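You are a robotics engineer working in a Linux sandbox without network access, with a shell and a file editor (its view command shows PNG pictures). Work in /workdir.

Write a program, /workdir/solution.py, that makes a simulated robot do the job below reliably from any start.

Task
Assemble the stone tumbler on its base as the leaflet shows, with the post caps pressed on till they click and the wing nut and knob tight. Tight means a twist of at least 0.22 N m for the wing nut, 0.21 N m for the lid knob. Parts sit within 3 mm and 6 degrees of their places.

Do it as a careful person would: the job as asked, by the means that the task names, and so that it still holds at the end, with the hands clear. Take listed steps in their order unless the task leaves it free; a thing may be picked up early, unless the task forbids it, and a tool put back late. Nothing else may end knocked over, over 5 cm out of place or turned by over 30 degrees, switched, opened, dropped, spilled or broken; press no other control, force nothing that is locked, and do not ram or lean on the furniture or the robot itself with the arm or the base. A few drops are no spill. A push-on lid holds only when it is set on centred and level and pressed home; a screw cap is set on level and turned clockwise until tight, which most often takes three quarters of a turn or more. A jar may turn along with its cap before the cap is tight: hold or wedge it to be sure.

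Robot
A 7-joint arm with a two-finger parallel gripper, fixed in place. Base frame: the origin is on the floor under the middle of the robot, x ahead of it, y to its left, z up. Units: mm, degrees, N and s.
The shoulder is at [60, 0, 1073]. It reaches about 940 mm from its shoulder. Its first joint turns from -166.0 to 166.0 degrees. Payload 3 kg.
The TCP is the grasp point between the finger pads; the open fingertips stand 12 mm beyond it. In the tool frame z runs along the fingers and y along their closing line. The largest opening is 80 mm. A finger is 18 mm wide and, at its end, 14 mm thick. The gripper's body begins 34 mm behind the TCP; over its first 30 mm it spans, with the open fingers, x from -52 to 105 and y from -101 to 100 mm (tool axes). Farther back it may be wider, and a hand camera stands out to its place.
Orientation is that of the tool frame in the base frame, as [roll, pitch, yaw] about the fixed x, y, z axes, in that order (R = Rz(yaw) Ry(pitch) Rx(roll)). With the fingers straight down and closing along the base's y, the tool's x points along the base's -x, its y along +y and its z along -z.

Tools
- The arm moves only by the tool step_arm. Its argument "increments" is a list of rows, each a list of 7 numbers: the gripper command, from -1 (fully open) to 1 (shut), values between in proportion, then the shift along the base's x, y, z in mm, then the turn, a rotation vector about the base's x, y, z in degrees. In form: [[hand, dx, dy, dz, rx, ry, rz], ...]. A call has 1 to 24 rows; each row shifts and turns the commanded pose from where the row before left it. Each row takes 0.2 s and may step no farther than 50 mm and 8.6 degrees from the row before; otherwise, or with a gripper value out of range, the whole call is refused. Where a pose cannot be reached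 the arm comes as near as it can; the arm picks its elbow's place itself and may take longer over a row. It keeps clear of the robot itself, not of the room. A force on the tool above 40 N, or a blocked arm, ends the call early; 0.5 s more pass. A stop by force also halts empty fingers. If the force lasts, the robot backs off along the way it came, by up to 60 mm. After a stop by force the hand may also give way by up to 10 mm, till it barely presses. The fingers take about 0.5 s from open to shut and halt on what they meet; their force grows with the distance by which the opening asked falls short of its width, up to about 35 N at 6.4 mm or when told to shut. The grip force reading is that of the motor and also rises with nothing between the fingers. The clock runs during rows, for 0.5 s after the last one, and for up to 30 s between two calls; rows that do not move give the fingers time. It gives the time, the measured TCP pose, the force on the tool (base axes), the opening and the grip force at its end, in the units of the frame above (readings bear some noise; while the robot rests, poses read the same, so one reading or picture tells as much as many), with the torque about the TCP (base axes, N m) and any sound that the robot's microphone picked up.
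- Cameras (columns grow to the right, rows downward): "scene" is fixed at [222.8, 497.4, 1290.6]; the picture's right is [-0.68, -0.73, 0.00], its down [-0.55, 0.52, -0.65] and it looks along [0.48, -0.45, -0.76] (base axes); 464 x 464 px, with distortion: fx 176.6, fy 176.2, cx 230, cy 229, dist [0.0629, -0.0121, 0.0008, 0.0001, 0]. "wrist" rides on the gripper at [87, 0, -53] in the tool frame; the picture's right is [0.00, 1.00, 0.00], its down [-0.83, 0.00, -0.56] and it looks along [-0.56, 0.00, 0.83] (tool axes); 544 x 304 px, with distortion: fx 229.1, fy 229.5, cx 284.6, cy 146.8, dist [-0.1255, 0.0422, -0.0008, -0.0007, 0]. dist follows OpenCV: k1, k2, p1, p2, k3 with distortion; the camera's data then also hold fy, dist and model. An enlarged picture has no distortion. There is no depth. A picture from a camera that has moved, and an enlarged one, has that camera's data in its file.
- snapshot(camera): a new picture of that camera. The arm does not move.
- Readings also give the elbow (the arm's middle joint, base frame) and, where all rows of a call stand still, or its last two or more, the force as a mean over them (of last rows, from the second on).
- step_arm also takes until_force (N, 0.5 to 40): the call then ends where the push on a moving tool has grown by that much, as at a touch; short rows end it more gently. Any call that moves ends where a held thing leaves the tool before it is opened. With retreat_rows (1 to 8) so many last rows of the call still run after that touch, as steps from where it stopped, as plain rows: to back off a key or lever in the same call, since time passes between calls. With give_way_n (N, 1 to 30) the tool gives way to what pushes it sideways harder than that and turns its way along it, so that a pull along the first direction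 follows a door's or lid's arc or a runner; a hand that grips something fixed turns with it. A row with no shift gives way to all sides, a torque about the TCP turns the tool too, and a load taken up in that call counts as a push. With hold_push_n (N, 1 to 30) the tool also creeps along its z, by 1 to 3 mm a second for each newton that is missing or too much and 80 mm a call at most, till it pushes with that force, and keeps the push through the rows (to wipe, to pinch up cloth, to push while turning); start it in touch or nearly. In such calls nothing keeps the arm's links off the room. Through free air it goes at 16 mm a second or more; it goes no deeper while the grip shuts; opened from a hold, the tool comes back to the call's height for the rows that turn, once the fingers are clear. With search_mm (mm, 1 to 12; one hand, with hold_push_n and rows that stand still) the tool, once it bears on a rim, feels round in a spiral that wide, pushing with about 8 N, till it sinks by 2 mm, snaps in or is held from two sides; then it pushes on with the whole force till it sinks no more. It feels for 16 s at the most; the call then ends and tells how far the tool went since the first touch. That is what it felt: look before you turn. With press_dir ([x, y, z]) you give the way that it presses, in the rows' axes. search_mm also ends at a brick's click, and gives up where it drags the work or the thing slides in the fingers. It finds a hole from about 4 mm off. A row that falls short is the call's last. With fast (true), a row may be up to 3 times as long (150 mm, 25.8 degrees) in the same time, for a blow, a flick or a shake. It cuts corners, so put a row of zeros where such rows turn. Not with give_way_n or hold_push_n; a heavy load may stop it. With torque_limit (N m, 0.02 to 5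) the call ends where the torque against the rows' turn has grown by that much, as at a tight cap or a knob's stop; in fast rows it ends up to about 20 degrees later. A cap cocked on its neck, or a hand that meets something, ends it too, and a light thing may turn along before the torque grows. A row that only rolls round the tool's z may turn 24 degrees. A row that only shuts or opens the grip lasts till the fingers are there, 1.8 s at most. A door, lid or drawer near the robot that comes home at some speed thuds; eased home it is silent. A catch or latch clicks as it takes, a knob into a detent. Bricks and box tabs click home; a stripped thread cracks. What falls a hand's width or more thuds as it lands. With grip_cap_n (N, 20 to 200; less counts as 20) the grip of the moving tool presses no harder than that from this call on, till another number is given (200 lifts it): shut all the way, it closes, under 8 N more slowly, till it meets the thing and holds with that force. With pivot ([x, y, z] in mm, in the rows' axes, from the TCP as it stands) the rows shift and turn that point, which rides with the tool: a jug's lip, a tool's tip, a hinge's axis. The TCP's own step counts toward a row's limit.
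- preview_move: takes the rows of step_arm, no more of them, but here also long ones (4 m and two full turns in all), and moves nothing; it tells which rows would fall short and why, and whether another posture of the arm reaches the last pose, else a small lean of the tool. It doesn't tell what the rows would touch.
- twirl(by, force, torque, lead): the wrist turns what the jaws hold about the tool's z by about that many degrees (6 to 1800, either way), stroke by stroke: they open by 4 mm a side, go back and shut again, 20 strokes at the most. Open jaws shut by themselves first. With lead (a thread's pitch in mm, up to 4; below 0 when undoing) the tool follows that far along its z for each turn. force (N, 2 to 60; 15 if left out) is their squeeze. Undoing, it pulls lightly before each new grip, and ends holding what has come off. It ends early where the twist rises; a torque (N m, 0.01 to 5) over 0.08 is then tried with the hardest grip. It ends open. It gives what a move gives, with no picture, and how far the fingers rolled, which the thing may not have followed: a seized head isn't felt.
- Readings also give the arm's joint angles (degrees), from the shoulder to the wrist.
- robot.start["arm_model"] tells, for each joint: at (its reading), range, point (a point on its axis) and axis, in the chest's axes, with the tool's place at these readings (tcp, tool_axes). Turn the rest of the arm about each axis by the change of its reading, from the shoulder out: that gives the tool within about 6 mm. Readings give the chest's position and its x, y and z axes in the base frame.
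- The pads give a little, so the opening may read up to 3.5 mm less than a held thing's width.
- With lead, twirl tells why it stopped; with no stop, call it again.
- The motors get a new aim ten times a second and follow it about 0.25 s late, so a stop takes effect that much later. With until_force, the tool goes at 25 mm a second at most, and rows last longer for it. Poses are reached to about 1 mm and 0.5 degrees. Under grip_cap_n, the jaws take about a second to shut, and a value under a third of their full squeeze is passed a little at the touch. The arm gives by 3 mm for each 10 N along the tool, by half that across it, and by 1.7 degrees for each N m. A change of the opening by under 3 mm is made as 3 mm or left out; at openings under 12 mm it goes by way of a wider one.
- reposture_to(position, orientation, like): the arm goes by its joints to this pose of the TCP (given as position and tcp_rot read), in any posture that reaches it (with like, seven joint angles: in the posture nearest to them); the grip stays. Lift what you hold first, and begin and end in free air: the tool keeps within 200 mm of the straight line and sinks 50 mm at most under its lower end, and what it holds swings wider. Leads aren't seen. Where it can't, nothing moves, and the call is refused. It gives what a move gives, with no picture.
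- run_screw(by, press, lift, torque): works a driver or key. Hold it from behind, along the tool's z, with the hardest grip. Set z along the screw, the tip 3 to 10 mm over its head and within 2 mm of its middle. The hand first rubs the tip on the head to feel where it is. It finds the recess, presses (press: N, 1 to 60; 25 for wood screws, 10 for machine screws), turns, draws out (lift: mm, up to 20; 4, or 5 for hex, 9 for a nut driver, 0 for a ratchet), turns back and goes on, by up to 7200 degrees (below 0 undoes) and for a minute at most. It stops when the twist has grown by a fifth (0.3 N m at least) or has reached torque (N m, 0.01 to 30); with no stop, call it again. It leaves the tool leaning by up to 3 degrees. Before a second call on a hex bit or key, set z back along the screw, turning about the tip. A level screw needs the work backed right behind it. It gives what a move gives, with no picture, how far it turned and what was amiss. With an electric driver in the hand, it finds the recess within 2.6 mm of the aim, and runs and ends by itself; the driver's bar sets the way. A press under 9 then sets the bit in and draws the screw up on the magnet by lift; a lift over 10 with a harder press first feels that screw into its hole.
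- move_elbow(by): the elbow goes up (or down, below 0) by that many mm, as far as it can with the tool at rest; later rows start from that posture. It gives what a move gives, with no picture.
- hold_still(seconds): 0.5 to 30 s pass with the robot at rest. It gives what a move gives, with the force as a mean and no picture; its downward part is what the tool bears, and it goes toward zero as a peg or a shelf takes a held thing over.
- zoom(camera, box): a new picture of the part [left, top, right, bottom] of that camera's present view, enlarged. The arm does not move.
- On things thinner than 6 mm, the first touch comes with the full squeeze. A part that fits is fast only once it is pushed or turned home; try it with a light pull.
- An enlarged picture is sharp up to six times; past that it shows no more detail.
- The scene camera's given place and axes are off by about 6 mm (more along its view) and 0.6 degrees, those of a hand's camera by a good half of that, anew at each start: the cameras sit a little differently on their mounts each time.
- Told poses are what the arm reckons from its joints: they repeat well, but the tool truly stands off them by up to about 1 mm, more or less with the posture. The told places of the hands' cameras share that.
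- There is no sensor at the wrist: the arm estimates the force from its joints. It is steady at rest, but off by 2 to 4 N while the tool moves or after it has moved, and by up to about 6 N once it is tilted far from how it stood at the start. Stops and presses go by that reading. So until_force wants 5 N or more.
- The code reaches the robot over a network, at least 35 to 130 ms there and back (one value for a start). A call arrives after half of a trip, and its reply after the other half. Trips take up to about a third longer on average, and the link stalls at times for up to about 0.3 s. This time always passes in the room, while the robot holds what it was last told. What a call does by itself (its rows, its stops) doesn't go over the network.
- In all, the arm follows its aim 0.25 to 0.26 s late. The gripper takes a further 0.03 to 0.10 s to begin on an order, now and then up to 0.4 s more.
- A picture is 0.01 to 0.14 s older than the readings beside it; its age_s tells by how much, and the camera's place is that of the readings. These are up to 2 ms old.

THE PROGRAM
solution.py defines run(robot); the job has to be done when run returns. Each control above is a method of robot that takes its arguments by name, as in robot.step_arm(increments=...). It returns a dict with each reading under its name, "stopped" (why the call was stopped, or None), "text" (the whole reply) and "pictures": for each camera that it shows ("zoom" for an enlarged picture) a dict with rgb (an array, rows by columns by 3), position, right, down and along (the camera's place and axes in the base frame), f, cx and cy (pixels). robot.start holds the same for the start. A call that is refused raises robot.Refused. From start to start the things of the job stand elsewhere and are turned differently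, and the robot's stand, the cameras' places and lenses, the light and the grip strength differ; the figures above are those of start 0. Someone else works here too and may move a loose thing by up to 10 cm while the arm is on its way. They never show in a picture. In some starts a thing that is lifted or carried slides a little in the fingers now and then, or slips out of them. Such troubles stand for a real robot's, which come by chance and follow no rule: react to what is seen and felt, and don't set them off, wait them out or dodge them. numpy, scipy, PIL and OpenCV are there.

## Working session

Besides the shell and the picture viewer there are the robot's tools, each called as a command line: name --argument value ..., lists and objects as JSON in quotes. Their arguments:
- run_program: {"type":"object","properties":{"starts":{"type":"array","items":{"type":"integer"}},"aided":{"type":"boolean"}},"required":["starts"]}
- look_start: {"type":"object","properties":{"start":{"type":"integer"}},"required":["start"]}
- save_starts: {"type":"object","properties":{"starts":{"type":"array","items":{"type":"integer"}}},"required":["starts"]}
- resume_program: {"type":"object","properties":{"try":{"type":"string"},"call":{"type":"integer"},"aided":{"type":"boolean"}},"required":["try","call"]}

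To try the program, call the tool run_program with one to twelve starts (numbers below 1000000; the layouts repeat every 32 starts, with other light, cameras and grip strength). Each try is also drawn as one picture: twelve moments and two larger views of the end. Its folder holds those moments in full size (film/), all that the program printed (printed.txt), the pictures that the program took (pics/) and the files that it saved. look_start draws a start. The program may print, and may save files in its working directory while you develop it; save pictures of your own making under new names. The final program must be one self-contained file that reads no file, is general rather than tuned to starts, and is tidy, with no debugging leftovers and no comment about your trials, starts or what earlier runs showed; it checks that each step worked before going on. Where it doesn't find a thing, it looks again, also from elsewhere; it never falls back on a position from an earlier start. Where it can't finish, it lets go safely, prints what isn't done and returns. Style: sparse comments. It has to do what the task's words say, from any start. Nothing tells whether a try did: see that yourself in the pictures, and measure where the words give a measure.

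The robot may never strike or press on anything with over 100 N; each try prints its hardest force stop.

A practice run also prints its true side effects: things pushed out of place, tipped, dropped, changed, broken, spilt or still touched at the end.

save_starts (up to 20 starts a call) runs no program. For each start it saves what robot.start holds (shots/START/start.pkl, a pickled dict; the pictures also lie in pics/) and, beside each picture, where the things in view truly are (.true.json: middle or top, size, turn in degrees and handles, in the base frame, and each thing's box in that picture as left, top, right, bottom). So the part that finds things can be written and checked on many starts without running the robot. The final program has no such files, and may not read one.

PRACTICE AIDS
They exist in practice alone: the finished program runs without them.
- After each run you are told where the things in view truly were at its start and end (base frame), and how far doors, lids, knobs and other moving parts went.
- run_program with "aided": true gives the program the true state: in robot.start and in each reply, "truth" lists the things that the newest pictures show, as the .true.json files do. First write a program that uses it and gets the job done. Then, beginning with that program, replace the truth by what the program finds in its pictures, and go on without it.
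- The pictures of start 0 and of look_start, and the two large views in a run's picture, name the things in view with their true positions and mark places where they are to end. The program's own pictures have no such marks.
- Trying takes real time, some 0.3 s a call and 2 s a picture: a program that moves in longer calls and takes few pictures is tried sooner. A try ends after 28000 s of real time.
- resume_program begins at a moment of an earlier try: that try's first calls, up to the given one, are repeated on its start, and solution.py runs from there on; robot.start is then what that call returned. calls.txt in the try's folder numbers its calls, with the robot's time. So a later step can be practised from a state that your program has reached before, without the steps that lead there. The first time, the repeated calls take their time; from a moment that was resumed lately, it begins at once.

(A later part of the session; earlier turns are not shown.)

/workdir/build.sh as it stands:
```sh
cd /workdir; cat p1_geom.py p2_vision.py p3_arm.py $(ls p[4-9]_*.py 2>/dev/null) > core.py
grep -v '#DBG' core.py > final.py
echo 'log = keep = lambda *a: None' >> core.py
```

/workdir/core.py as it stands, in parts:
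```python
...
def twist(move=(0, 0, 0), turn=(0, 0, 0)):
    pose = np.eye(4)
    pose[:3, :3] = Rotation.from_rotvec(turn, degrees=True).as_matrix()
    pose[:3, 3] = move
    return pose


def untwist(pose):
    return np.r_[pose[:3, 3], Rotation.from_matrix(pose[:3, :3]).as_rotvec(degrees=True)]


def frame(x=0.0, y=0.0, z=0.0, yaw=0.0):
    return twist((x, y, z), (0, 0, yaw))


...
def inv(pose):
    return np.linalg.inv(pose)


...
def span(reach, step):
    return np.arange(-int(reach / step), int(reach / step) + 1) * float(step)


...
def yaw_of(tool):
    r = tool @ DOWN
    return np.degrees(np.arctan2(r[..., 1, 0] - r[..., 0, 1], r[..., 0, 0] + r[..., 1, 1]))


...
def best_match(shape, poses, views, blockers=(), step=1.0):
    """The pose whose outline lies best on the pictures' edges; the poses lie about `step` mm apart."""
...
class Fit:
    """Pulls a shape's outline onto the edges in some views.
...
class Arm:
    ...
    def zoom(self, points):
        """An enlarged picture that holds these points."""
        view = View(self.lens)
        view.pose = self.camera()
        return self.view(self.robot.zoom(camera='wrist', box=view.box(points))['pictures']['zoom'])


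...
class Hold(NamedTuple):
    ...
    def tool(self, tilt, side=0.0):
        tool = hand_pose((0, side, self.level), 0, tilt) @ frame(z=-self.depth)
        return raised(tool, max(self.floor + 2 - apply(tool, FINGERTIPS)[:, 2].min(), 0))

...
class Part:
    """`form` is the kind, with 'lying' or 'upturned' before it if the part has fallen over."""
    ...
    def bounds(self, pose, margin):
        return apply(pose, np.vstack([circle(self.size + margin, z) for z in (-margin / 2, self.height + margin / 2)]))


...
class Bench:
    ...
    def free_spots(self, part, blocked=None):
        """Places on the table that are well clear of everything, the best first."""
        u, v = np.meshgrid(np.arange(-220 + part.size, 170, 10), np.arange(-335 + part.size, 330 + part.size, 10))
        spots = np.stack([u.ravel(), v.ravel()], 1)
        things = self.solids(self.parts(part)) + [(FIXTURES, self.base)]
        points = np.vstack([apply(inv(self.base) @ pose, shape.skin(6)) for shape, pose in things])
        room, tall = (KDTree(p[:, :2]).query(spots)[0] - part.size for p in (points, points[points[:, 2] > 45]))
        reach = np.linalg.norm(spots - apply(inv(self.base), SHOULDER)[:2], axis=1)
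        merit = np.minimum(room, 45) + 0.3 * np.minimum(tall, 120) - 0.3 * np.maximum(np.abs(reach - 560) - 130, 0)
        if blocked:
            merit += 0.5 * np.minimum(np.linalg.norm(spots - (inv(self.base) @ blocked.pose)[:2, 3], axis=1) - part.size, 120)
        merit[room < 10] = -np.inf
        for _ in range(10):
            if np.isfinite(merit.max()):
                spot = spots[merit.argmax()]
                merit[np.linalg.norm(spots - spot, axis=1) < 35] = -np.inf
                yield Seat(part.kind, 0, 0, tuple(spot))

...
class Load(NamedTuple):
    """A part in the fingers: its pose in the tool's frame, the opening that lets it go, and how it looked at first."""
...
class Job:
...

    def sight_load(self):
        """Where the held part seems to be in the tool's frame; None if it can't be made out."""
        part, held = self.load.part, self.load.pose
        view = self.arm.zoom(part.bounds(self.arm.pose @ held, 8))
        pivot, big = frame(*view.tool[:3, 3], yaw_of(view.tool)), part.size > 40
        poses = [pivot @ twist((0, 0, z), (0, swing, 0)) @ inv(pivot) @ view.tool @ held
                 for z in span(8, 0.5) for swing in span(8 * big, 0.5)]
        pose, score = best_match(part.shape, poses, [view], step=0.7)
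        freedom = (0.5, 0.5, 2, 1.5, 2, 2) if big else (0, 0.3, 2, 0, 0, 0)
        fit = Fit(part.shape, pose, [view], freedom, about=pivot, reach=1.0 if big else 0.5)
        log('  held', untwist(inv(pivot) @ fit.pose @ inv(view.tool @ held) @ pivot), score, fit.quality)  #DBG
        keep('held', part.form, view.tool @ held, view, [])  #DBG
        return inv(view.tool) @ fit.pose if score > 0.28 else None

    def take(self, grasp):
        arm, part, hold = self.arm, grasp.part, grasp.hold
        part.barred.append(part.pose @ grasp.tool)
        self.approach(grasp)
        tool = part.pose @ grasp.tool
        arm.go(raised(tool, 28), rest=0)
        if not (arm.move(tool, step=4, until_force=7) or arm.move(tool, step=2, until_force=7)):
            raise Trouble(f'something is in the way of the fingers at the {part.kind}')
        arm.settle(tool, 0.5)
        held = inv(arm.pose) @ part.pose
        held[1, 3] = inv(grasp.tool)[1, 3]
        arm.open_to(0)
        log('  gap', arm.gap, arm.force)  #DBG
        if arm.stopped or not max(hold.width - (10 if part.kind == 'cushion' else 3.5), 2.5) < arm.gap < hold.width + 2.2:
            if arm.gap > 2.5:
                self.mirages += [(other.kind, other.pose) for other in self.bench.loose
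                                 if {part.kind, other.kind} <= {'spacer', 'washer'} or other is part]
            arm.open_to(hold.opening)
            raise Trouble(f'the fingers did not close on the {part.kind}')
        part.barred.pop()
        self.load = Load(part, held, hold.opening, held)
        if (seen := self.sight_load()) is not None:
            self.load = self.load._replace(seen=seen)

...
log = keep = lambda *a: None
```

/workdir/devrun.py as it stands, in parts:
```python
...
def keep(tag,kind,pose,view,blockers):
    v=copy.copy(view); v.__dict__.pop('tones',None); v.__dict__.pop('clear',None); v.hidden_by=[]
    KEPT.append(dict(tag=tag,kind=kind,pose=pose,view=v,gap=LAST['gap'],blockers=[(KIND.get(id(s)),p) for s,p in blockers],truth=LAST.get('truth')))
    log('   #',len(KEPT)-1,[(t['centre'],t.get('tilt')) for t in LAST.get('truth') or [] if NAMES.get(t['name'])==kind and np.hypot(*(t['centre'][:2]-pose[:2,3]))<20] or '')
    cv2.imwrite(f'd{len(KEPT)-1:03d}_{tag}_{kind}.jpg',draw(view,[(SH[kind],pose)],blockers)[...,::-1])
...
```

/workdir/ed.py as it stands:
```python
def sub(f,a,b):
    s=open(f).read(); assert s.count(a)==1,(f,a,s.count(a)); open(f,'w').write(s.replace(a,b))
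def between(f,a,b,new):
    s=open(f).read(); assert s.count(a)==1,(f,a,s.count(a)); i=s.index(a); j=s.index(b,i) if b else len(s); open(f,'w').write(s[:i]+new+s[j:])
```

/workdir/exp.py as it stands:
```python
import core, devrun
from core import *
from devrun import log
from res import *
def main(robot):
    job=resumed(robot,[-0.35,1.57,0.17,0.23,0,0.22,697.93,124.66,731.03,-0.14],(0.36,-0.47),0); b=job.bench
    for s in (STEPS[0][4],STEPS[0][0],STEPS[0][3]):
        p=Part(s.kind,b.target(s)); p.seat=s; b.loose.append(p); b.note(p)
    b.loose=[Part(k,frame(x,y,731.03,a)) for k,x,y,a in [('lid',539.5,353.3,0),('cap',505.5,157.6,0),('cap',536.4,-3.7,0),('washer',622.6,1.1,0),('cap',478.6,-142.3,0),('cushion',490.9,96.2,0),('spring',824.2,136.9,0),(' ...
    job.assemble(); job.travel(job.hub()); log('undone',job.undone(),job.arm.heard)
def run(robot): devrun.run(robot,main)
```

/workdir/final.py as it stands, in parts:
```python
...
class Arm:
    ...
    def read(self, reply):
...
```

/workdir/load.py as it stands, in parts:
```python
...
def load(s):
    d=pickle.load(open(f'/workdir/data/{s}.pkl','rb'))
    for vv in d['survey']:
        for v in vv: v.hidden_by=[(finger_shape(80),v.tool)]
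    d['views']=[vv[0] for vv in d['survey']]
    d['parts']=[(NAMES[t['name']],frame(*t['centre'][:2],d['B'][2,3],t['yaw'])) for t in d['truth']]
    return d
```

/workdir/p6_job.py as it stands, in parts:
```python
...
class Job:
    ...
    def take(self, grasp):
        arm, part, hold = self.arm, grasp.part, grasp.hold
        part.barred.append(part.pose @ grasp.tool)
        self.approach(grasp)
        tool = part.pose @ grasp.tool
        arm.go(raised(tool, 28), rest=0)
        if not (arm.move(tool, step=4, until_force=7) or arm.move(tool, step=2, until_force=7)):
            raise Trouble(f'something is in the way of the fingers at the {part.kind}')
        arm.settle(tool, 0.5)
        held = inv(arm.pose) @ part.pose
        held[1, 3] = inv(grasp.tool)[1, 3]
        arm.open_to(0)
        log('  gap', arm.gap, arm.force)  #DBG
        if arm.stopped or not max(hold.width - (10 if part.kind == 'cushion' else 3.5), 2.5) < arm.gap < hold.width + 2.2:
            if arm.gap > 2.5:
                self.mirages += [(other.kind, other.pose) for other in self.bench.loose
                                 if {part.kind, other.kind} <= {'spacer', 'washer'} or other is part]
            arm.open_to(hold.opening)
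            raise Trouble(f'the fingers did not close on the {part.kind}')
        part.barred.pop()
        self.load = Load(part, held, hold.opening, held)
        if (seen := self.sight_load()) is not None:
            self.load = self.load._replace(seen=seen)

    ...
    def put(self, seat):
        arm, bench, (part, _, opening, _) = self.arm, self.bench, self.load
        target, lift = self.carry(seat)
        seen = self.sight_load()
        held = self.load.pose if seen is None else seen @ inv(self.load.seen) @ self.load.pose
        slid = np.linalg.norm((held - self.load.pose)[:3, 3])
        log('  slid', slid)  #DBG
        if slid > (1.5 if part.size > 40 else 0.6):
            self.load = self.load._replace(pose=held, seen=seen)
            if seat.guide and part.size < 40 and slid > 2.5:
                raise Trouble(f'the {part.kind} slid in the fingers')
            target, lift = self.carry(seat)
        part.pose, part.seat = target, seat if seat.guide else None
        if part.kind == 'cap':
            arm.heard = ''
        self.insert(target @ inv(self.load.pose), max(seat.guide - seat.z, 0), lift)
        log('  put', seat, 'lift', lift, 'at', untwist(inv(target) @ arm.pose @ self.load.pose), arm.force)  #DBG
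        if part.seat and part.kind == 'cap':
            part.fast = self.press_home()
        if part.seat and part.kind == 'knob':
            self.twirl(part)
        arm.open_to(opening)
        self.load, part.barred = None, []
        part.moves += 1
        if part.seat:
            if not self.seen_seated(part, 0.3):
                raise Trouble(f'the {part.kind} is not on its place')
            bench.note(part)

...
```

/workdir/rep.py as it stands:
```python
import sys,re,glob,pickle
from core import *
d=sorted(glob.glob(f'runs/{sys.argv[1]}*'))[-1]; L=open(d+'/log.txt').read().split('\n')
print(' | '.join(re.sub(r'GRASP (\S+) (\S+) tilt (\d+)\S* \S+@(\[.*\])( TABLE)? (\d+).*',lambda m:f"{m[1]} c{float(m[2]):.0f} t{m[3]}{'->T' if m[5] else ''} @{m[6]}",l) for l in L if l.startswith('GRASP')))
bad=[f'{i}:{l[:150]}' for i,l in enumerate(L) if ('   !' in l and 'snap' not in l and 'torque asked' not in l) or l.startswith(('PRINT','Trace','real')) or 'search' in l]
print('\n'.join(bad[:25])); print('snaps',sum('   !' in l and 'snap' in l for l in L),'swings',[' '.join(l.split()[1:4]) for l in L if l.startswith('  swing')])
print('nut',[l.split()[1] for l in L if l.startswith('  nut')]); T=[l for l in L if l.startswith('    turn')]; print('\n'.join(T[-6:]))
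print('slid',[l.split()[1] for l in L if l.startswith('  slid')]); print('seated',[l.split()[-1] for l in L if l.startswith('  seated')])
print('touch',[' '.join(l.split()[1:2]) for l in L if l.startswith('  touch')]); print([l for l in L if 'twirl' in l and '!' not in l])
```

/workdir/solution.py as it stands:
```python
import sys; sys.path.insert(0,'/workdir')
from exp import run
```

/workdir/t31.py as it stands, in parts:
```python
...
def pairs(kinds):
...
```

```bash
cd /workdir; python3 - <<'E'
from ed import *
between('p6_job.py',"    def sight_load(self):","    def take(self",'''    def sight_load(self):
        """Where the held part seems to be in the tool's frame; None if it can't be made out."""
        part, held = self.load.part, self.load.seen
        view = self.arm.zoom(part.bounds(self.arm.pose @ held, 8))
        pivot = frame(*view.tool[:3, 3], yaw_of(view.tool))

        def slid(z, swing=0):
            return pivot @ twist((0, 0, z), (0, swing, 0)) @ inv(pivot) @ view.tool @ held

        if part.size > 40:
            freedom = (0.5, 0.7, 2, 1.5, 2, 2)
            fits = [Fit(part.shape, slid(z, swing), [view], freedom, about=pivot, reach=2.0)
                    for z in (0, -4, -8, -12) for swing in (0, -4, 4)]
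            pose = max(fits, key=lambda fit: fit.quality + 0.04 * (fit is fits[0])).pose
        else:
            freedom = (0, 0.3, 2, 0, 0, 0)
            pose = best_match(part.shape, [slid(z - 3) for z in span(9, 0.5)], [view], step=0.7)[0]
        fit = Fit(part.shape, pose, [view], freedom, about=pivot, reach=0.6)
        score = max(best_match(part.shape, [p], [view], step=0.7)[1] for p in (pose, fit.pose))
        log('  held', untwist(inv(pivot) @ fit.pose @ inv(view.tool @ held) @ pivot), score, fit.quality)  #DBG
        keep('held', part.form, view.tool @ held, view, [])  #DBG
        return inv(view.tool) @ fit.pose if score > 0.28 else None

''')
sub('p5_plan.py',"""        u, v = np.meshgrid(np.arange(-220 + part.size, 170, 10), np.arange(-335 + part.size, 330 + part.size, 10))
""","""        inset = 70 if 'lying' in part.form else part.size
        u, v = np.meshgrid(np.arange(-220 + inset, 170, 10), np.arange(-335 + inset, 330 + part.size, 10))
""")
E
sh build.sh; cat > t32.py <<'E'
from t31 import *
import core,time
class A: pass
prev=None
for run,i,k,v,t in pairs(sys.argv[1:]):
    j=Job.__new__(Job); j.arm=A(); j.arm.pose=v.tool; j.arm.zoom=lambda p:v
    held=inv(v.tool)@k['pose']; part=Part(k['kind'],k['pose']); second=prev and prev[0]==run and prev[1]==i-1
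    j.load=Load(part,held,20,prev[2] if second and prev[2] is not None else held); out=[]; core.log=lambda *a:out.extend(a); t0=time.time(); s=j.sight_load()
    if second: print(run,i,k['kind'],out[1],f'{out[2]:.2f} {out[3]:.2f}','slid',None if s is None else round(np.linalg.norm((s@inv(j.load.seen)@held-held)[:3,3]),2),f'{time.time()-t0:.1f}s')
    prev=(run,i,s)
E
python3 t32.py bowl lid platform; python3 t32.py spring cap nut spacer knob washer cushion coupling | awk '$NF!="" {print}' | awk '{s=$(NF-1); if (s=="None"|| s>0.6) print}'
```

```text
033 32 platform [-0.35 -0.11  0.56  0.03  0.06 -0.21] 0.42 0.51 slid 0.72 1.3s
033 66 bowl [-0.   -0.19 -0.47  0.65 -0.2  -0.01] 0.65 0.61 slid 1.42 1.0s
033 108 lid [ 0.1  -0.11  0.03  0.34  0.24 -0.  ] 0.80 0.72 slid 0.04 0.9s
036 32 platform [-0.51  0.15  0.49 -0.09 -0.04 -0.21] 0.42 0.50 slid 0.65 1.2s
037 31 platform [-0.74 -0.03  0.6  -0.13 -0.12 -0.24] 0.56 0.66 slid 0.84 1.2s
042 28 platform [-0.64 -0.18  0.44 -0.11 -0.22 -0.24] 0.55 0.63 slid 0.63 1.2s
042 70 bowl [-0.   -0.03  0.49  0.3  -0.38 -0.01] 0.68 0.66 slid 0.55 1.2s
042 113 lid [-0.06 -0.04 -0.03  0.14  0.03  0.  ] 0.86 0.79 slid 0.08 1.1s
043 3 bowl [ 0.01 -0.   -0.    0.67  0.05  0.27] 0.67 0.65 slid 1.17 0.9s
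043 40 platform [-0.48 -0.04  0.33 -0.03 -0.09  0.04] 0.61 0.69 slid 0.47 1.2s
043 72 bowl [ 0.   -0.12 -0.14  0.26  0.07  0.08] 0.68 0.64 slid 0.48 0.9s
043 109 lid [ 0.34 -0.04 -0.08  0.3   0.1   0.02] 0.87 0.81 slid 0.32 0.8s
047 32 platform [-0.76  0.13  0.38 -0.05 -0.29 -0.03] 0.70 0.80 slid 0.45 1.2s
049 18 bowl [ 0.01 -0.11 -0.34  0.84  0.19  0.2 ] 0.71 0.67 slid 1.62 0.9s
049 58 lid [-0.02  0.01 -0.01  0.09  0.06 -0.  ] 0.86 0.82 slid 0.07 0.9s
050 3 bowl [ 0.01 -0.07 -0.62  0.76  0.13  0.12] 0.63 0.65 slid 1.76 0.9s
051 42 platform [-0.13  0.09  0.42 -0.01  0.14  0.08] 0.44 0.57 slid 0.58 1.2s
051 76 bowl [ -0.31  -0.08 -10.83   1.36   1.9   -0.72] 0.68 0.69 slid 12.95 0.9s
051 115 lid [ 0.07 -0.05 -0.03  0.21  0.22 -0.02] 0.85 0.82 slid 0.05 0.9s
033 3 coupling [ 0.    0.06  0.66 -0.    0.    0.  ] 0.86 0.69 slid 0.66 0.2s
033 13 spring [ 0.   -0.09  1.6  -0.   -0.   -0.  ] 0.66 0.48 slid 1.6 0.1s
033 42 cap [ 0.    0.03  1.13 -0.   -0.   -0.  ] 0.64 0.56 slid 1.13 0.1s
033 54 cap [-0.    0.09  1.13  0.   -0.    0.  ] 0.47 0.54 slid 1.13 0.1s
036 3 coupling [ 0.    0.03  0.72 -0.   -0.    0.  ] 0.86 0.64 slid 0.72 0.2s
036 13 spring [ 0.    0.17  1.34 -0.   -0.   -0.  ] 0.61 0.49 slid 1.35 0.1s
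036 37 cap [ 0.    0.07  1.02  0.   -0.    0.  ] 0.71 0.46 slid 1.02 0.1s
036 52 cap [-0.    0.14 -1.25  0.    0.    0.  ] 0.75 0.48 slid 1.26 0.2s
037 49 cap [ 0.    0.03 -0.7  -0.   -0.   -0.  ] 0.80 0.61 slid 0.7 0.1s
042 38 cap [ 0.    0.31 -1.42  0.   -0.    0.  ] 0.84 0.43 slid 1.46 0.1s
042 48 cap [ 0.    0.03  0.73  0.   -0.   -0.  ] 0.84 0.60 slid 0.73 0.1s
043 20 spring [ 0.   -0.05  0.62 -0.   -0.   -0.  ] 0.70 0.44 slid 0.63 0.1s
043 50 cap [ 0.   -0.11  0.92 -0.   -0.    0.  ] 0.83 0.61 slid 0.92 0.1s
043 55 cap [ 0.    0.03 -1.52  0.   -0.    0.  ] 0.86 0.53 slid 1.52 0.1s
043 60 cap [ 0.    0.05 -1.67  0.   -0.    0.  ] 0.86 0.51 slid 1.67 0.1s
047 3 coupling [ 0.   -0.03 -0.74  0.   -0.   -0.  ] 0.86 0.61 slid 0.74 0.1s
051 6 spring [ 0.    0.97  0.62  0.   -0.   -0.  ] 0.69 0.45 slid 1.15 0.1s
051 32 spring [ 0.    0.53  1.13  0.   -0.   -0.  ] 0.65 0.48 slid 1.25 0.1s
051 37 spring [ 0.    0.35 -0.61 -0.   -0.   -0.  ] 0.64 0.51 slid 0.7 0.1s
051 52 cap [ 0.    0.05  1.51 -0.   -0.   -0.  ] 0.74 0.64 slid 1.51 0.1s
051 57 cap [ 0.    0.14 -2.14 -0.   -0.   -0.  ] 0.66 0.49 slid 2.14 0.1s
```

```bash
cd /workdir; printf "import sys; sys.path.insert(0,'/workdir')\nfrom devrun import run\n" > solution.py
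```

```text
(no output)
```

run_program --starts '[35]' --aided true

```text
start 35: the program ran to its end; ended at 1571 s after 823 calls; force stops 0; side effects: none; picture: runs/052_start35/film.png
truly, at the start (base frame, mm): drive coupling middle [824.0, -184.0, 746.0], turned -94.0 degrees; coil spring middle [569.0, -122.0, 747.0], turned -164.0 degrees; coil spring middle [806.0, -255.0, 747.0], turned -153.0 degrees; coil spring middle [567.0, -305.0, 747.0], turned 158.0 degrees; coil spring middle [566.0, -11.0, 747.0], turned 134.0 degrees; bowl platform middle [541.0, -429.0, 794.0], turned -48.0 degrees; bowl cushion middle [330.0, -240.0, 735.0], turned -95.0 degrees; tumbler bowl middle [891.0, -53.0, 767.0], turned -37.0 degrees; steel spacer middle [518.0, -245.0, 735.0], turned -38.0 degrees; bowl lid middle [739.0, 54.0, 744.0], turned -133.0 degrees; nylon washer middle [519.0, -170.0, 735.0], turned -145.0 degrees; post cap middle [591.0, 33.0, 740.0], turned 59.0 degrees; post cap middle [686.0, -295.0, 740.0], turned 109.0 degrees; post cap middle [466.0, -142.0, 740.0], turned 72.0 degrees; post cap middle [455.0, -310.0, 740.0], turned 22.0 degrees; lid knob middle [409.0, -271.0, 739.0], turned 47.0 degrees
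truly, at the end (base frame, mm): coil spring middle [616.0, -159.0, 797.0], turned -174.0 degrees; coil spring middle [689.0, -230.0, 797.0], turned 160.0 degrees; bowl platform middle [688.0, -158.0, 878.0], turned -44.0 degrees; tumbler bowl middle [688.0, -158.0, 866.0], turned -25.0 degrees; bowl lid middle [688.0, -158.0, 912.0], turned -130.0 degrees; nylon washer middle [688.0, -158.0, 931.0], turned -173.0 degrees; post cap middle [688.0, -228.0, 829.0], turned 52.0 degrees; post cap middle [617.0, -158.0, 829.0], turned 32.0 degrees; lid knob middle [688.0, -158.0, 945.0], turned 17.0 degrees
Setback: the arm stopped on its way: stopped in row 10: the held thing left the tool; the commanded pose is now the measured one.
Setback: the cap had fallen over.
The tumbler is assembled.
```

```bash
cd /workdir; python3 rep.py 052
```

```text
bowl c5 t32->T @66 | spring c1 t0 @116 | spring c1 t0 @156 | spring c1 t6 @189 | spring c1 t12 @223 | coupling c3 t12 @260 | platform c0 t0 @295 | cap c3 t12 @333 | cap c1 t45->T @418 | cap c1 t0 @528 | cap c1 t0 @573 | cap c1 t6 @610 | cap c1 t6 @650 | cushion c3 t12 @694 | bowl c3 t40 @740 | spacer c1 t0 @805 | nut c3 t12 @850 | lid c0 t0 @1331 | washer c0 t6 @1376 | knob c1 t0 @1417
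139:   ! 191 step_arm stopped in row 10: the held thing left the tool; the commanded pose is now the measured one thud [685.6, -286.4, 978.0] [-51.5, 41.2
140:PRINT Setback: the arm stopped on its way: stopped in row 10: the held thing left the tool; the commanded pose is now the measured one.
169:PRINT Setback: the cap had fallen over.
582:PRINT The tumbler is assembled.
583:real 1665 {'zoom': [144, 77.50000000000004], 'step_arm': [647, 1272.2999999999988], 'snapshot': [25, 14.100000000000001], 'reposture_to': [5, 6.600000
snaps 4 swings ['0 1.48 1.48', '0 1.23 1.23', '2 0.79 0.01', '2 10.25 4.19', '0 3.74 3.74', '0 3.25 3.25', '1 0.18 0.05']
nut ['154.50', '154.50', '153.50', '153.50', '153.50', '152.50', '152.50', '151.50', '151.50', '150.50', '149.50', '149.50', '148.50', '148.50', '148.50']
    turn 20.84 0.42 0.20 [-0.52 -0.87 -2.55] 17.20 33.00 [0.98 0.35] False
    turn 8.84 0.69 0.47 [-0.56 -2.   -2.85] 17.20 32.70 [0.87 0.27] False
    turn -3.16 0.71 0.59 [-0.49 -2.38 -3.1 ] 17.50 33.20 [0.77 0.13] False
    turn -15.16 0.64 0.52 [ 1.9  -3.1  -2.34] 17.80 33.40 [ 0.68 -0.03] False
    turn 171.84 0.05 0.19 [-1.89  0.57 -1.07] 16.80 32.90 [0.62 0.  ] False
    turn 159.84 0.87 0.80 [-3.91  3.28 -0.01] 18.50 33.40 [0.46 0.04] False
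slid ['1.45', '0.37', '0.16', '1.01', '0.10', '0.25', '0.66', '1.05', '0.02', '0.01', '0.08', '0.08', '0.05', '1.01', '0.02', '0.11', '0.11', '0.24', '0.09']
seated ['0.86', '0.83', '0.88', '0.89', '0.90', '0.54', '0.96', '0.96', '0.98', '0.95', '0.87', '0.63', '0.75', '0.71', '0.83', '0.81', '0.93']
touch ['3.30', '4.09', '4.50', '4.80', '4.10']
['  twirl 1050.00 [ 686.62 -157.46  951.5 ] [ 0.29 -0.78 -1.56]', '  twirl 420.00 [ 687.08 -157.89  950.1 ] [ 1.64 -0.67 -1.43]', "real 1665 {'zoom': [144, 77.50000000000004], 'step_arm': [647, 1272.2999999999988], 'snapshot': [25, 14.100000000000001], 'reposture_to': [5, 6.6000000000000005], 'twirl': [2, 166.6]}"]
```

```bash
cd /workdir; grep -n "swing\|^GRASP" runs/052_start35/log.txt | cut -c1-170 | tail -16; sed -n 130,170p runs/052_start35/log.txt | grep -v '#' | cut -c1-150; sed -n 189,193p runs/052_start35/calls.txt; python3 - <<'E'
import pickle,numpy as np
T=pickle.load(open('runs/052_start35/trace.pkl','rb')); J=np.array([t[3] for t in T]); print(J.min(0),J.max(0)); print([t for t in T if 186<=t[0]<=192])
print(pickle.load(open('shots/15/start.pkl','rb'))['arm_model']['range'])
E
```

```text
186:GRASP cap 0.70 tilt 0.00 cap@[-50  50] 528.60
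206:GRASP cap 0.71 tilt 0.00 cap@[50 50] 573.30
223:GRASP cap 0.84 tilt 6.00 cap@[-50 -50] 610.40
243:GRASP cap 0.90 tilt 6.00 cap@[ 50 -50] 650.90
252:  swing 2 0.79 0.01 [[-29.  -9.  10. 143.   1.  52.  -5.]] [-28. -10.   9. 143.   1.  52.  -5.]
264:GRASP cushion 2.80 tilt 12.00 cushion@[0 0] 694.70
284:GRASP bowl 2.58 tilt 40.00 bowl@[0 0] 740.70
292:  swing 2 10.25 4.19 [[-19.  44.  40.  83. -23.  50. -22.]] [-17.  43.  38.  83. -21.  50. -23.]
293:  swing 0 3.74 3.74 [] [-12.  44.  42.  85. -76.  64. -78.]
300:  swing 0 3.25 3.25 [] [-13.  41.  44.  83. -72.  67. -82.]
301:  swing 1 0.18 0.05 [[-31.   3.  13. 129. -61.  27. -92.]] [-40.   4.  23. 129. -61.  28. -92.]
308:GRASP spacer 0.79 tilt 0.00 spacer@[0 0] 805.00
328:GRASP nut 2.68 tilt 12.00 nut@[0 0] 850.60
520:GRASP lid 0.00 tilt 0.00 lid@[0 0] 1331.40
540:GRASP washer 0.14 tilt 6.00 washer@[0 0] 1376.90
560:GRASP knob 0.90 tilt 0.00 knob@[0 0] 1417.80
GRASP cap 2.52 tilt 12.00 cap@[ 50 -50] 333.90
  sight cap [-1.08  0.35 -0.  ] 0.97 0.94 0.96
  sight cap [-0.13 -0.63 -0.  ] 0.95 0.86 0.70
  crossing [-0.02  0.  ]
  gap 16.80 [-0.01  1.3  -0.64]
  held [ 0.    0.   -0.02 -0.    0.    0.  ] 0.76 0.51
   ! 191 step_arm stopped in row 10: the held thing left the tool; the commanded pose is now the measured one thud [685.6, -286.4, 978.0] [-51.5, 41.2
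PRINT Setback: the arm stopped on its way: stopped in row 10: the held thing left the tool; the commanded pose is now the measured one.
found lid [738.51  55.4  -44.87] 0.86
found cap [ 466.9  -141.62  -44.87] 0.85
found cap [ 454.9  -307.82  -44.87] 0.82
found washer [ 519.11 -168.9   -44.87] 0.77
found cap [590.24  33.67 -44.87] 0.77
found cushion [ 330.3  -239.86  -44.87] 0.58
found spacer [ 516.63 -244.04  -44.87] 0.56
found knob [ 408.86 -270.8   -44.87] 0.55
found bowl [851.25 214.58 -14.87] 0.39
found nut [627.8  -44.22 -29.87] 0.37
inspect [ 502.33 -275.37   33.13] cap 0.52 lying cap 0.84 upturned cap 0.35
found lying cap [ 502.33 -275.37   33.13] 0.31
GRASP cap 0.83 tilt 45.00 cap@[  10. -265.] TABLE 418.30
  sight cap [ 0.72 -0.25 -0.61] 0.84 0.96 0.76
  sight cap [-0.64  0.18  0.14] 0.74 0.98 0.57
  crossing [ 0.64 -0.  ]
  gap 16.20 [ 1.07 -1.93  3.71]
  held [-0.   -0.4  -7.12 -0.    0.   -0.  ] 0.71 0.46
  held [ 0.    0.39 -0.98 -0.    0.    0.  ] 0.75 0.44
  slid 1.05
  put cap@[  10. -265.] TABLE lift 1.50 at [ 1.92 -0.51  0.14 -0.03  0.1  -0.01] [ 0.23  0.86 -0.38]
PRINT Setback: the cap had fallen over.
189 350.5 s step_arm
190 350.6 s zoom
191 353.3 s step_arm
192 354.7 s step_arm
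193 355.9 s step_arm
[ -85.4  -37.8  -25.8   59.2  -92.1    3.2 -191. ] [ 11.5  64.   68.6 159.5  45.2 100.5 119.2]
[(186, 'step_arm', 345.6, [-48.2, 58.9, 29.5, 77.9, -22.7, 60.5, -140.9], [685.5, -294.6, 774.7]), (187, 'step_arm', 348.0, [-47.4, 61.9, 28.5, 76.5, -23.4, 58.8, -141.1], [685.2, -295.4, 747.0]), (188, 'step_arm', 349.1, [-47.3, 62.2, 28.4, 76.0, -23.4, 58.9, -141.1], [686.3, -295.7, 746.0]), (189, 'step_arm', 350.5, [-47.0, 62.1, 28.2, 75.9, -23.6, 59.1, -140.8], [686.4, -295.7, 746.1]), (191, 'step_arm', 353.3, [-51.5, 41.2, 35.3, 78.1, -15.6, 76.6, -135.3], [685.6, -286.4, 978.0]), (192, 'step_arm', 354.7, [-51.5, 41.2, 35.3, 78.1, -15.6, 76.6, -135.3], [685.6, -286.5, 978.0])]
[[-164.0, 164.0], [-99.0, 99.0], [-164.0, 164.0], [6.0, 174.0], [-164.0, 164.0], [-33.0, 179.0], [-209.0, 119.0]]
```

View /workdir/runs/052_start35/film.png

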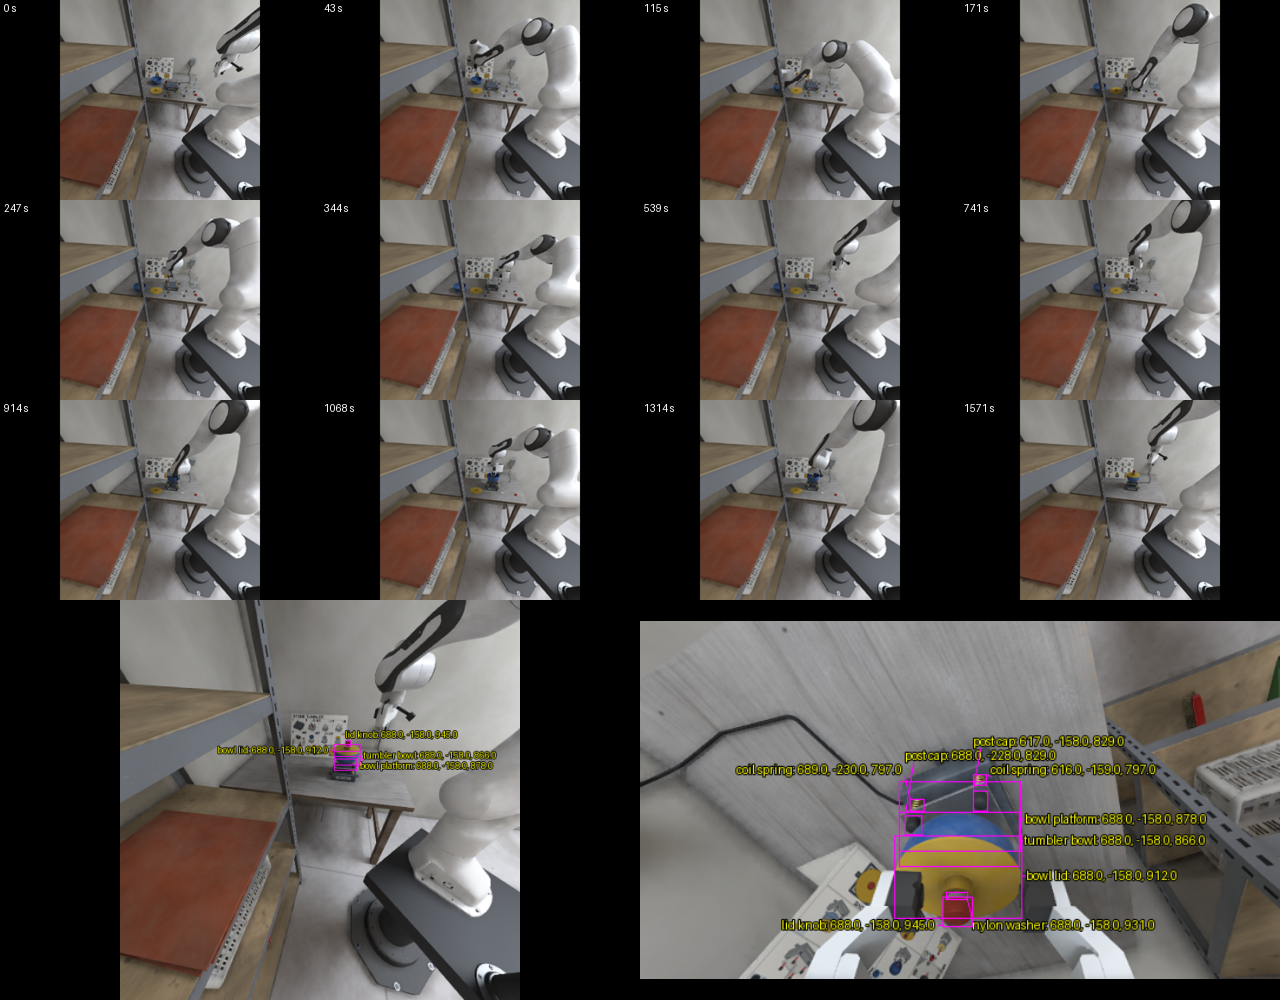

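```bash
cd /workdir; python3 - <<'E'
from ed import *
sub('p6_job.py','''    def sight_load(self):
        """Where the held part seems to be in the tool's frame; None if it can't be made out."""''','''    def sight_load(self, slide):
        """Where the held part seems to be in the tool's frame, up to `slide` lower than before; None if that is unclear."""''')
sub('p6_job.py',"for z in (0, -4, -8, -12) for swing in (0, -4, 4)]","for z in range(0, -slide - 1, -4) for swing in (0, -4, 4)[:slide + 1]]")
sub('p6_job.py',"[slid(z - 3) for z in span(9, 0.5)]","[slid(z) for z in np.arange(-slide - 2, 2.1, 0.5)]")
sub('p6_job.py',"(seen := self.sight_load())","(seen := self.sight_load(0))")
sub('p6_job.py',"seen = self.sight_load()\n","seen = self.sight_load(12 if part.size > 40 else 7)\n")
E
sh build.sh; python3 -m pyflakes final.py 2>&1 | head; awk 'length>120{print FILENAME":"FNR": "length}' final.py | wc -l; python3 - <<'E'
import ast,re,collections
s=open('final.py').read(); t=ast.parse(s); words=collections.Counter(re.findall(r'[A-Za-z_]\w*',s))
names=set()
for n in ast.walk(t):
    if isinstance(n,(ast.FunctionDef,ast.ClassDef)): names.add(n.name)
    if isinstance(n,ast.Name) and isinstance(n.ctx,ast.Store): names.add(n.id)
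    if isinstance(n,ast.Attribute) and isinstance(n.ctx,ast.Store): names.add(n.attr)
    if isinstance(n,ast.alias): names.add(n.asname or n.name)
print([n for n in names if words[n]<2])
for f in ast.walk(t):
    if isinstance(f,ast.FunctionDef):
        st={n.id for n in ast.walk(f) if isinstance(n,ast.Name) and isinstance(n.ctx,ast.Store)}|{a.arg for a in f.args.args}; ld={n.id for n in ast.walk(f) if isinstance(n,ast.Name) and isinstance(n.ctx,ast.Load)}
        if st-ld-{'_','self'}: print(f.name,st-ld-{'_','self'})
E
grep -n "\.points\b\|\.size\b" final.py | head -5; for f in p?_*.py; do grep -v '#DBG' $f | awk -v f=$f 'length>120{print f": "$0}'; done
```

```text
python3.13: No module named pyflakes
34
['lean_of']
edges {'eye'}
guess_base {'score'}
sight_loose {'colour'}
138:        self.corners = hull.points[hull.vertices]
145:                    self.lines.append((*hull.points[np.delete(hull.simplices[f], k)], normals))
316:        self.size = np.array(self.rgb.shape[1::-1])
336:        return ((uv >= margin) & (uv < self.size - 1 - margin)).all(-1)
339:        uv = np.clip(self.project(np.asarray(points)), 0, self.size)
p1_geom.py:         self.shape, self.pose = shape, frame(-(points[:, 0].min() + points[:, 0].max()) / 2, 0, -points[:, 2].min()) @ turn
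p1_geom.py:     'cap': Shape([Lathe([(4.2, 0), (8.9, 0), (8.9, 17), (8.2, 18.8), (6.5, 20), (0, 20), (0, 14), (4.2, 14)], crease=60)]),
p1_geom.py:     'knob': Shape([Lathe([(3.3, 0), (15.5, 0), (15.5, 11), (15, 15.3), (14.2, 17), (12.5, 18), (0, 18), (0, 14), (3.3, 14)], crease=60)]),
p1_geom.py: SHAPES.update({f'lying {kind}': Tipped(SHAPES[kind], 90) for kind in ('spring', 'coupling', 'cap', 'spacer', 'nut', 'washer', 'knob')})
p3_arm.py: FOREARM = np.array([(0, -5), (0, 35), (0, 75), (50, 72), (100, 62), (150, 45), (200, 22), *product(range(50, 400, 50), [0])])
p3_arm.py:         self.tool = twist(model['tcp'] + chest, Rotation.from_matrix(np.array(model['tool_axes']).T).as_rotvec(degrees=True))
p3_arm.py:             leftward = np.cross(points[3] - SHOULDER, points[5] - SHOULDER) @ (idle[:3] @ np.cross(axes[:3], points[3] - SHOULDER))
p3_arm.py:         """The angles at each pose, the centres of balls that cover wrist and forearm, and the elbow's last offset to the left."""
p3_arm.py:         return np.array(track), np.array(balls), (points[3] - SHOULDER) @ unit(np.cross((0, 0, 1), points[5] - SHOULDER))
p3_arm.py:             if np.linalg.norm(error[:2]) < tolerance and abs(error[2]) < 2 * tolerance and np.abs(turn).max() < 1.5 * tolerance:
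p4_find.py:         tones = [sample(view.tones, p[None, view.within(p)])[0] for p in (uv, view.project(ground)) if view.within(p).sum() > 10]
p4_find.py:             pose = best_match(shape, around(base, 9, 1.5, (-1.5, 0, 1.5), (-4, 0, 4)), [view], step=1.5)[0] if first else base
p5_plan.py:                   *(Hull([p + d for p in pair for d in square(3, 0) + square(3, -6)]) for pair in zip(CABLE, CABLE[1:])),
p5_plan.py:     """With the elbow straight up: where the last joint sits, where the two before it cross, and the way to the elbow."""
p5_plan.py:                                 cv2.getStructuringElement(cv2.MORPH_ELLIPSE, (2 * m + 1,) * 2)).ravel() for m in MARGINS]
p5_plan.py:         cost, lift = np.maximum(strain(tools), strain(raised(tools, self.rise))) + self.link_cost(tools), np.zeros(len(tools))
p5_plan.py:     It may be let go up to `slide` above that, and can then catch at `snag`. A fallen part is set down with the hand at `tilt`.
p5_plan.py: HOLDS.update({f'lying {kind}': [Hold(across, level * across, 8, cost, (0, 180), tilt_cost=0.4) for level, cost in ((0.5, 0), (0.7, 3))]
p5_plan.py:               + [Hold(length, level * across, 8, cost, (90, 270), tilt_cost=0.4) for level, cost in ((0.5, 2), (0.8, 5))]
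p5_plan.py:         """A function that tells how near some balls of the arm come to the tall parts or, with 15 mm to spare, the rack."""
p5_plan.py:                     total = total + np.min([np.roll(placing.reshape(total.shape), k, 1) for k in fitting_turns(seat)], 0)
p5_plan.py:                 options.append(Grasp(taking.min() + placing, part, hold, tools[taking.argmin()], spot._replace(tilt=last)))
p5_plan.py:             merit += 0.5 * np.minimum(np.linalg.norm(spots - (inv(self.base) @ blocked.pose)[:2, 3], axis=1) - part.size, 120)
p6_job.py:         strains = [self.bench.strain(np.array(sum((arm.line(a, b)[:-1] for a, b in zip(r, r[1:])), [up]))) for r in routes]
p6_job.py:             steps = list(accumulate([way] * 16, lambda angles, by: arm.linkage.step(angles, arm.pose, by), initial=arm.angles))
p6_job.py:             fingers.append(arm.zoom(apply(arm.pose, list(product((-12, 12), (-gap / 2 - 20, gap / 2 + 20), (-10, 14))))))
p6_job.py:         tool[:2, 3] = SHOULDER[:2] + unit(out) * np.clip(np.linalg.norm(out), 340, 735 - 55 * np.cos(np.radians(yaw)) if tilt else 740)
p6_job.py:             if old.seat and sum(part.kind == old.kind for part in found) < wanted[old.kind] and self.seen_seated(old, 0.15):
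p6_job.py:         fit = Fit(part.shape, pose, [view], (2, 2, 0, 0, 0, 3 * bool(LOOKS[part.form].period)), blockers=blockers, reach=0.8)
p6_job.py:         part.pose = crossing([first[0], pose], [first[1], view]) if first[2] > 0.3 and apart(first[0], pose) < 4 else pose
p6_job.py:         """Where the held part seems to be in the tool's frame, up to `slide` lower than before; None if that is unclear."""
p6_job.py:         if arm.stopped or not max(hold.width - (10 if part.kind == 'cushion' else 3.5), 2.5) < arm.gap < hold.width + 2.2:
p6_job.py:             lowest = np.vstack([apply(tool @ held, part.shape.skin(2.5)), apply(tool, FINGERTIPS) - (0, 0, 1)])[:, 2].min()
p6_job.py:             choices.append([pose @ twist(turn=(a, b, 0)) for pose in around(part.pose, 2, 1, lifts=seat.snag + span(6, 2))
```

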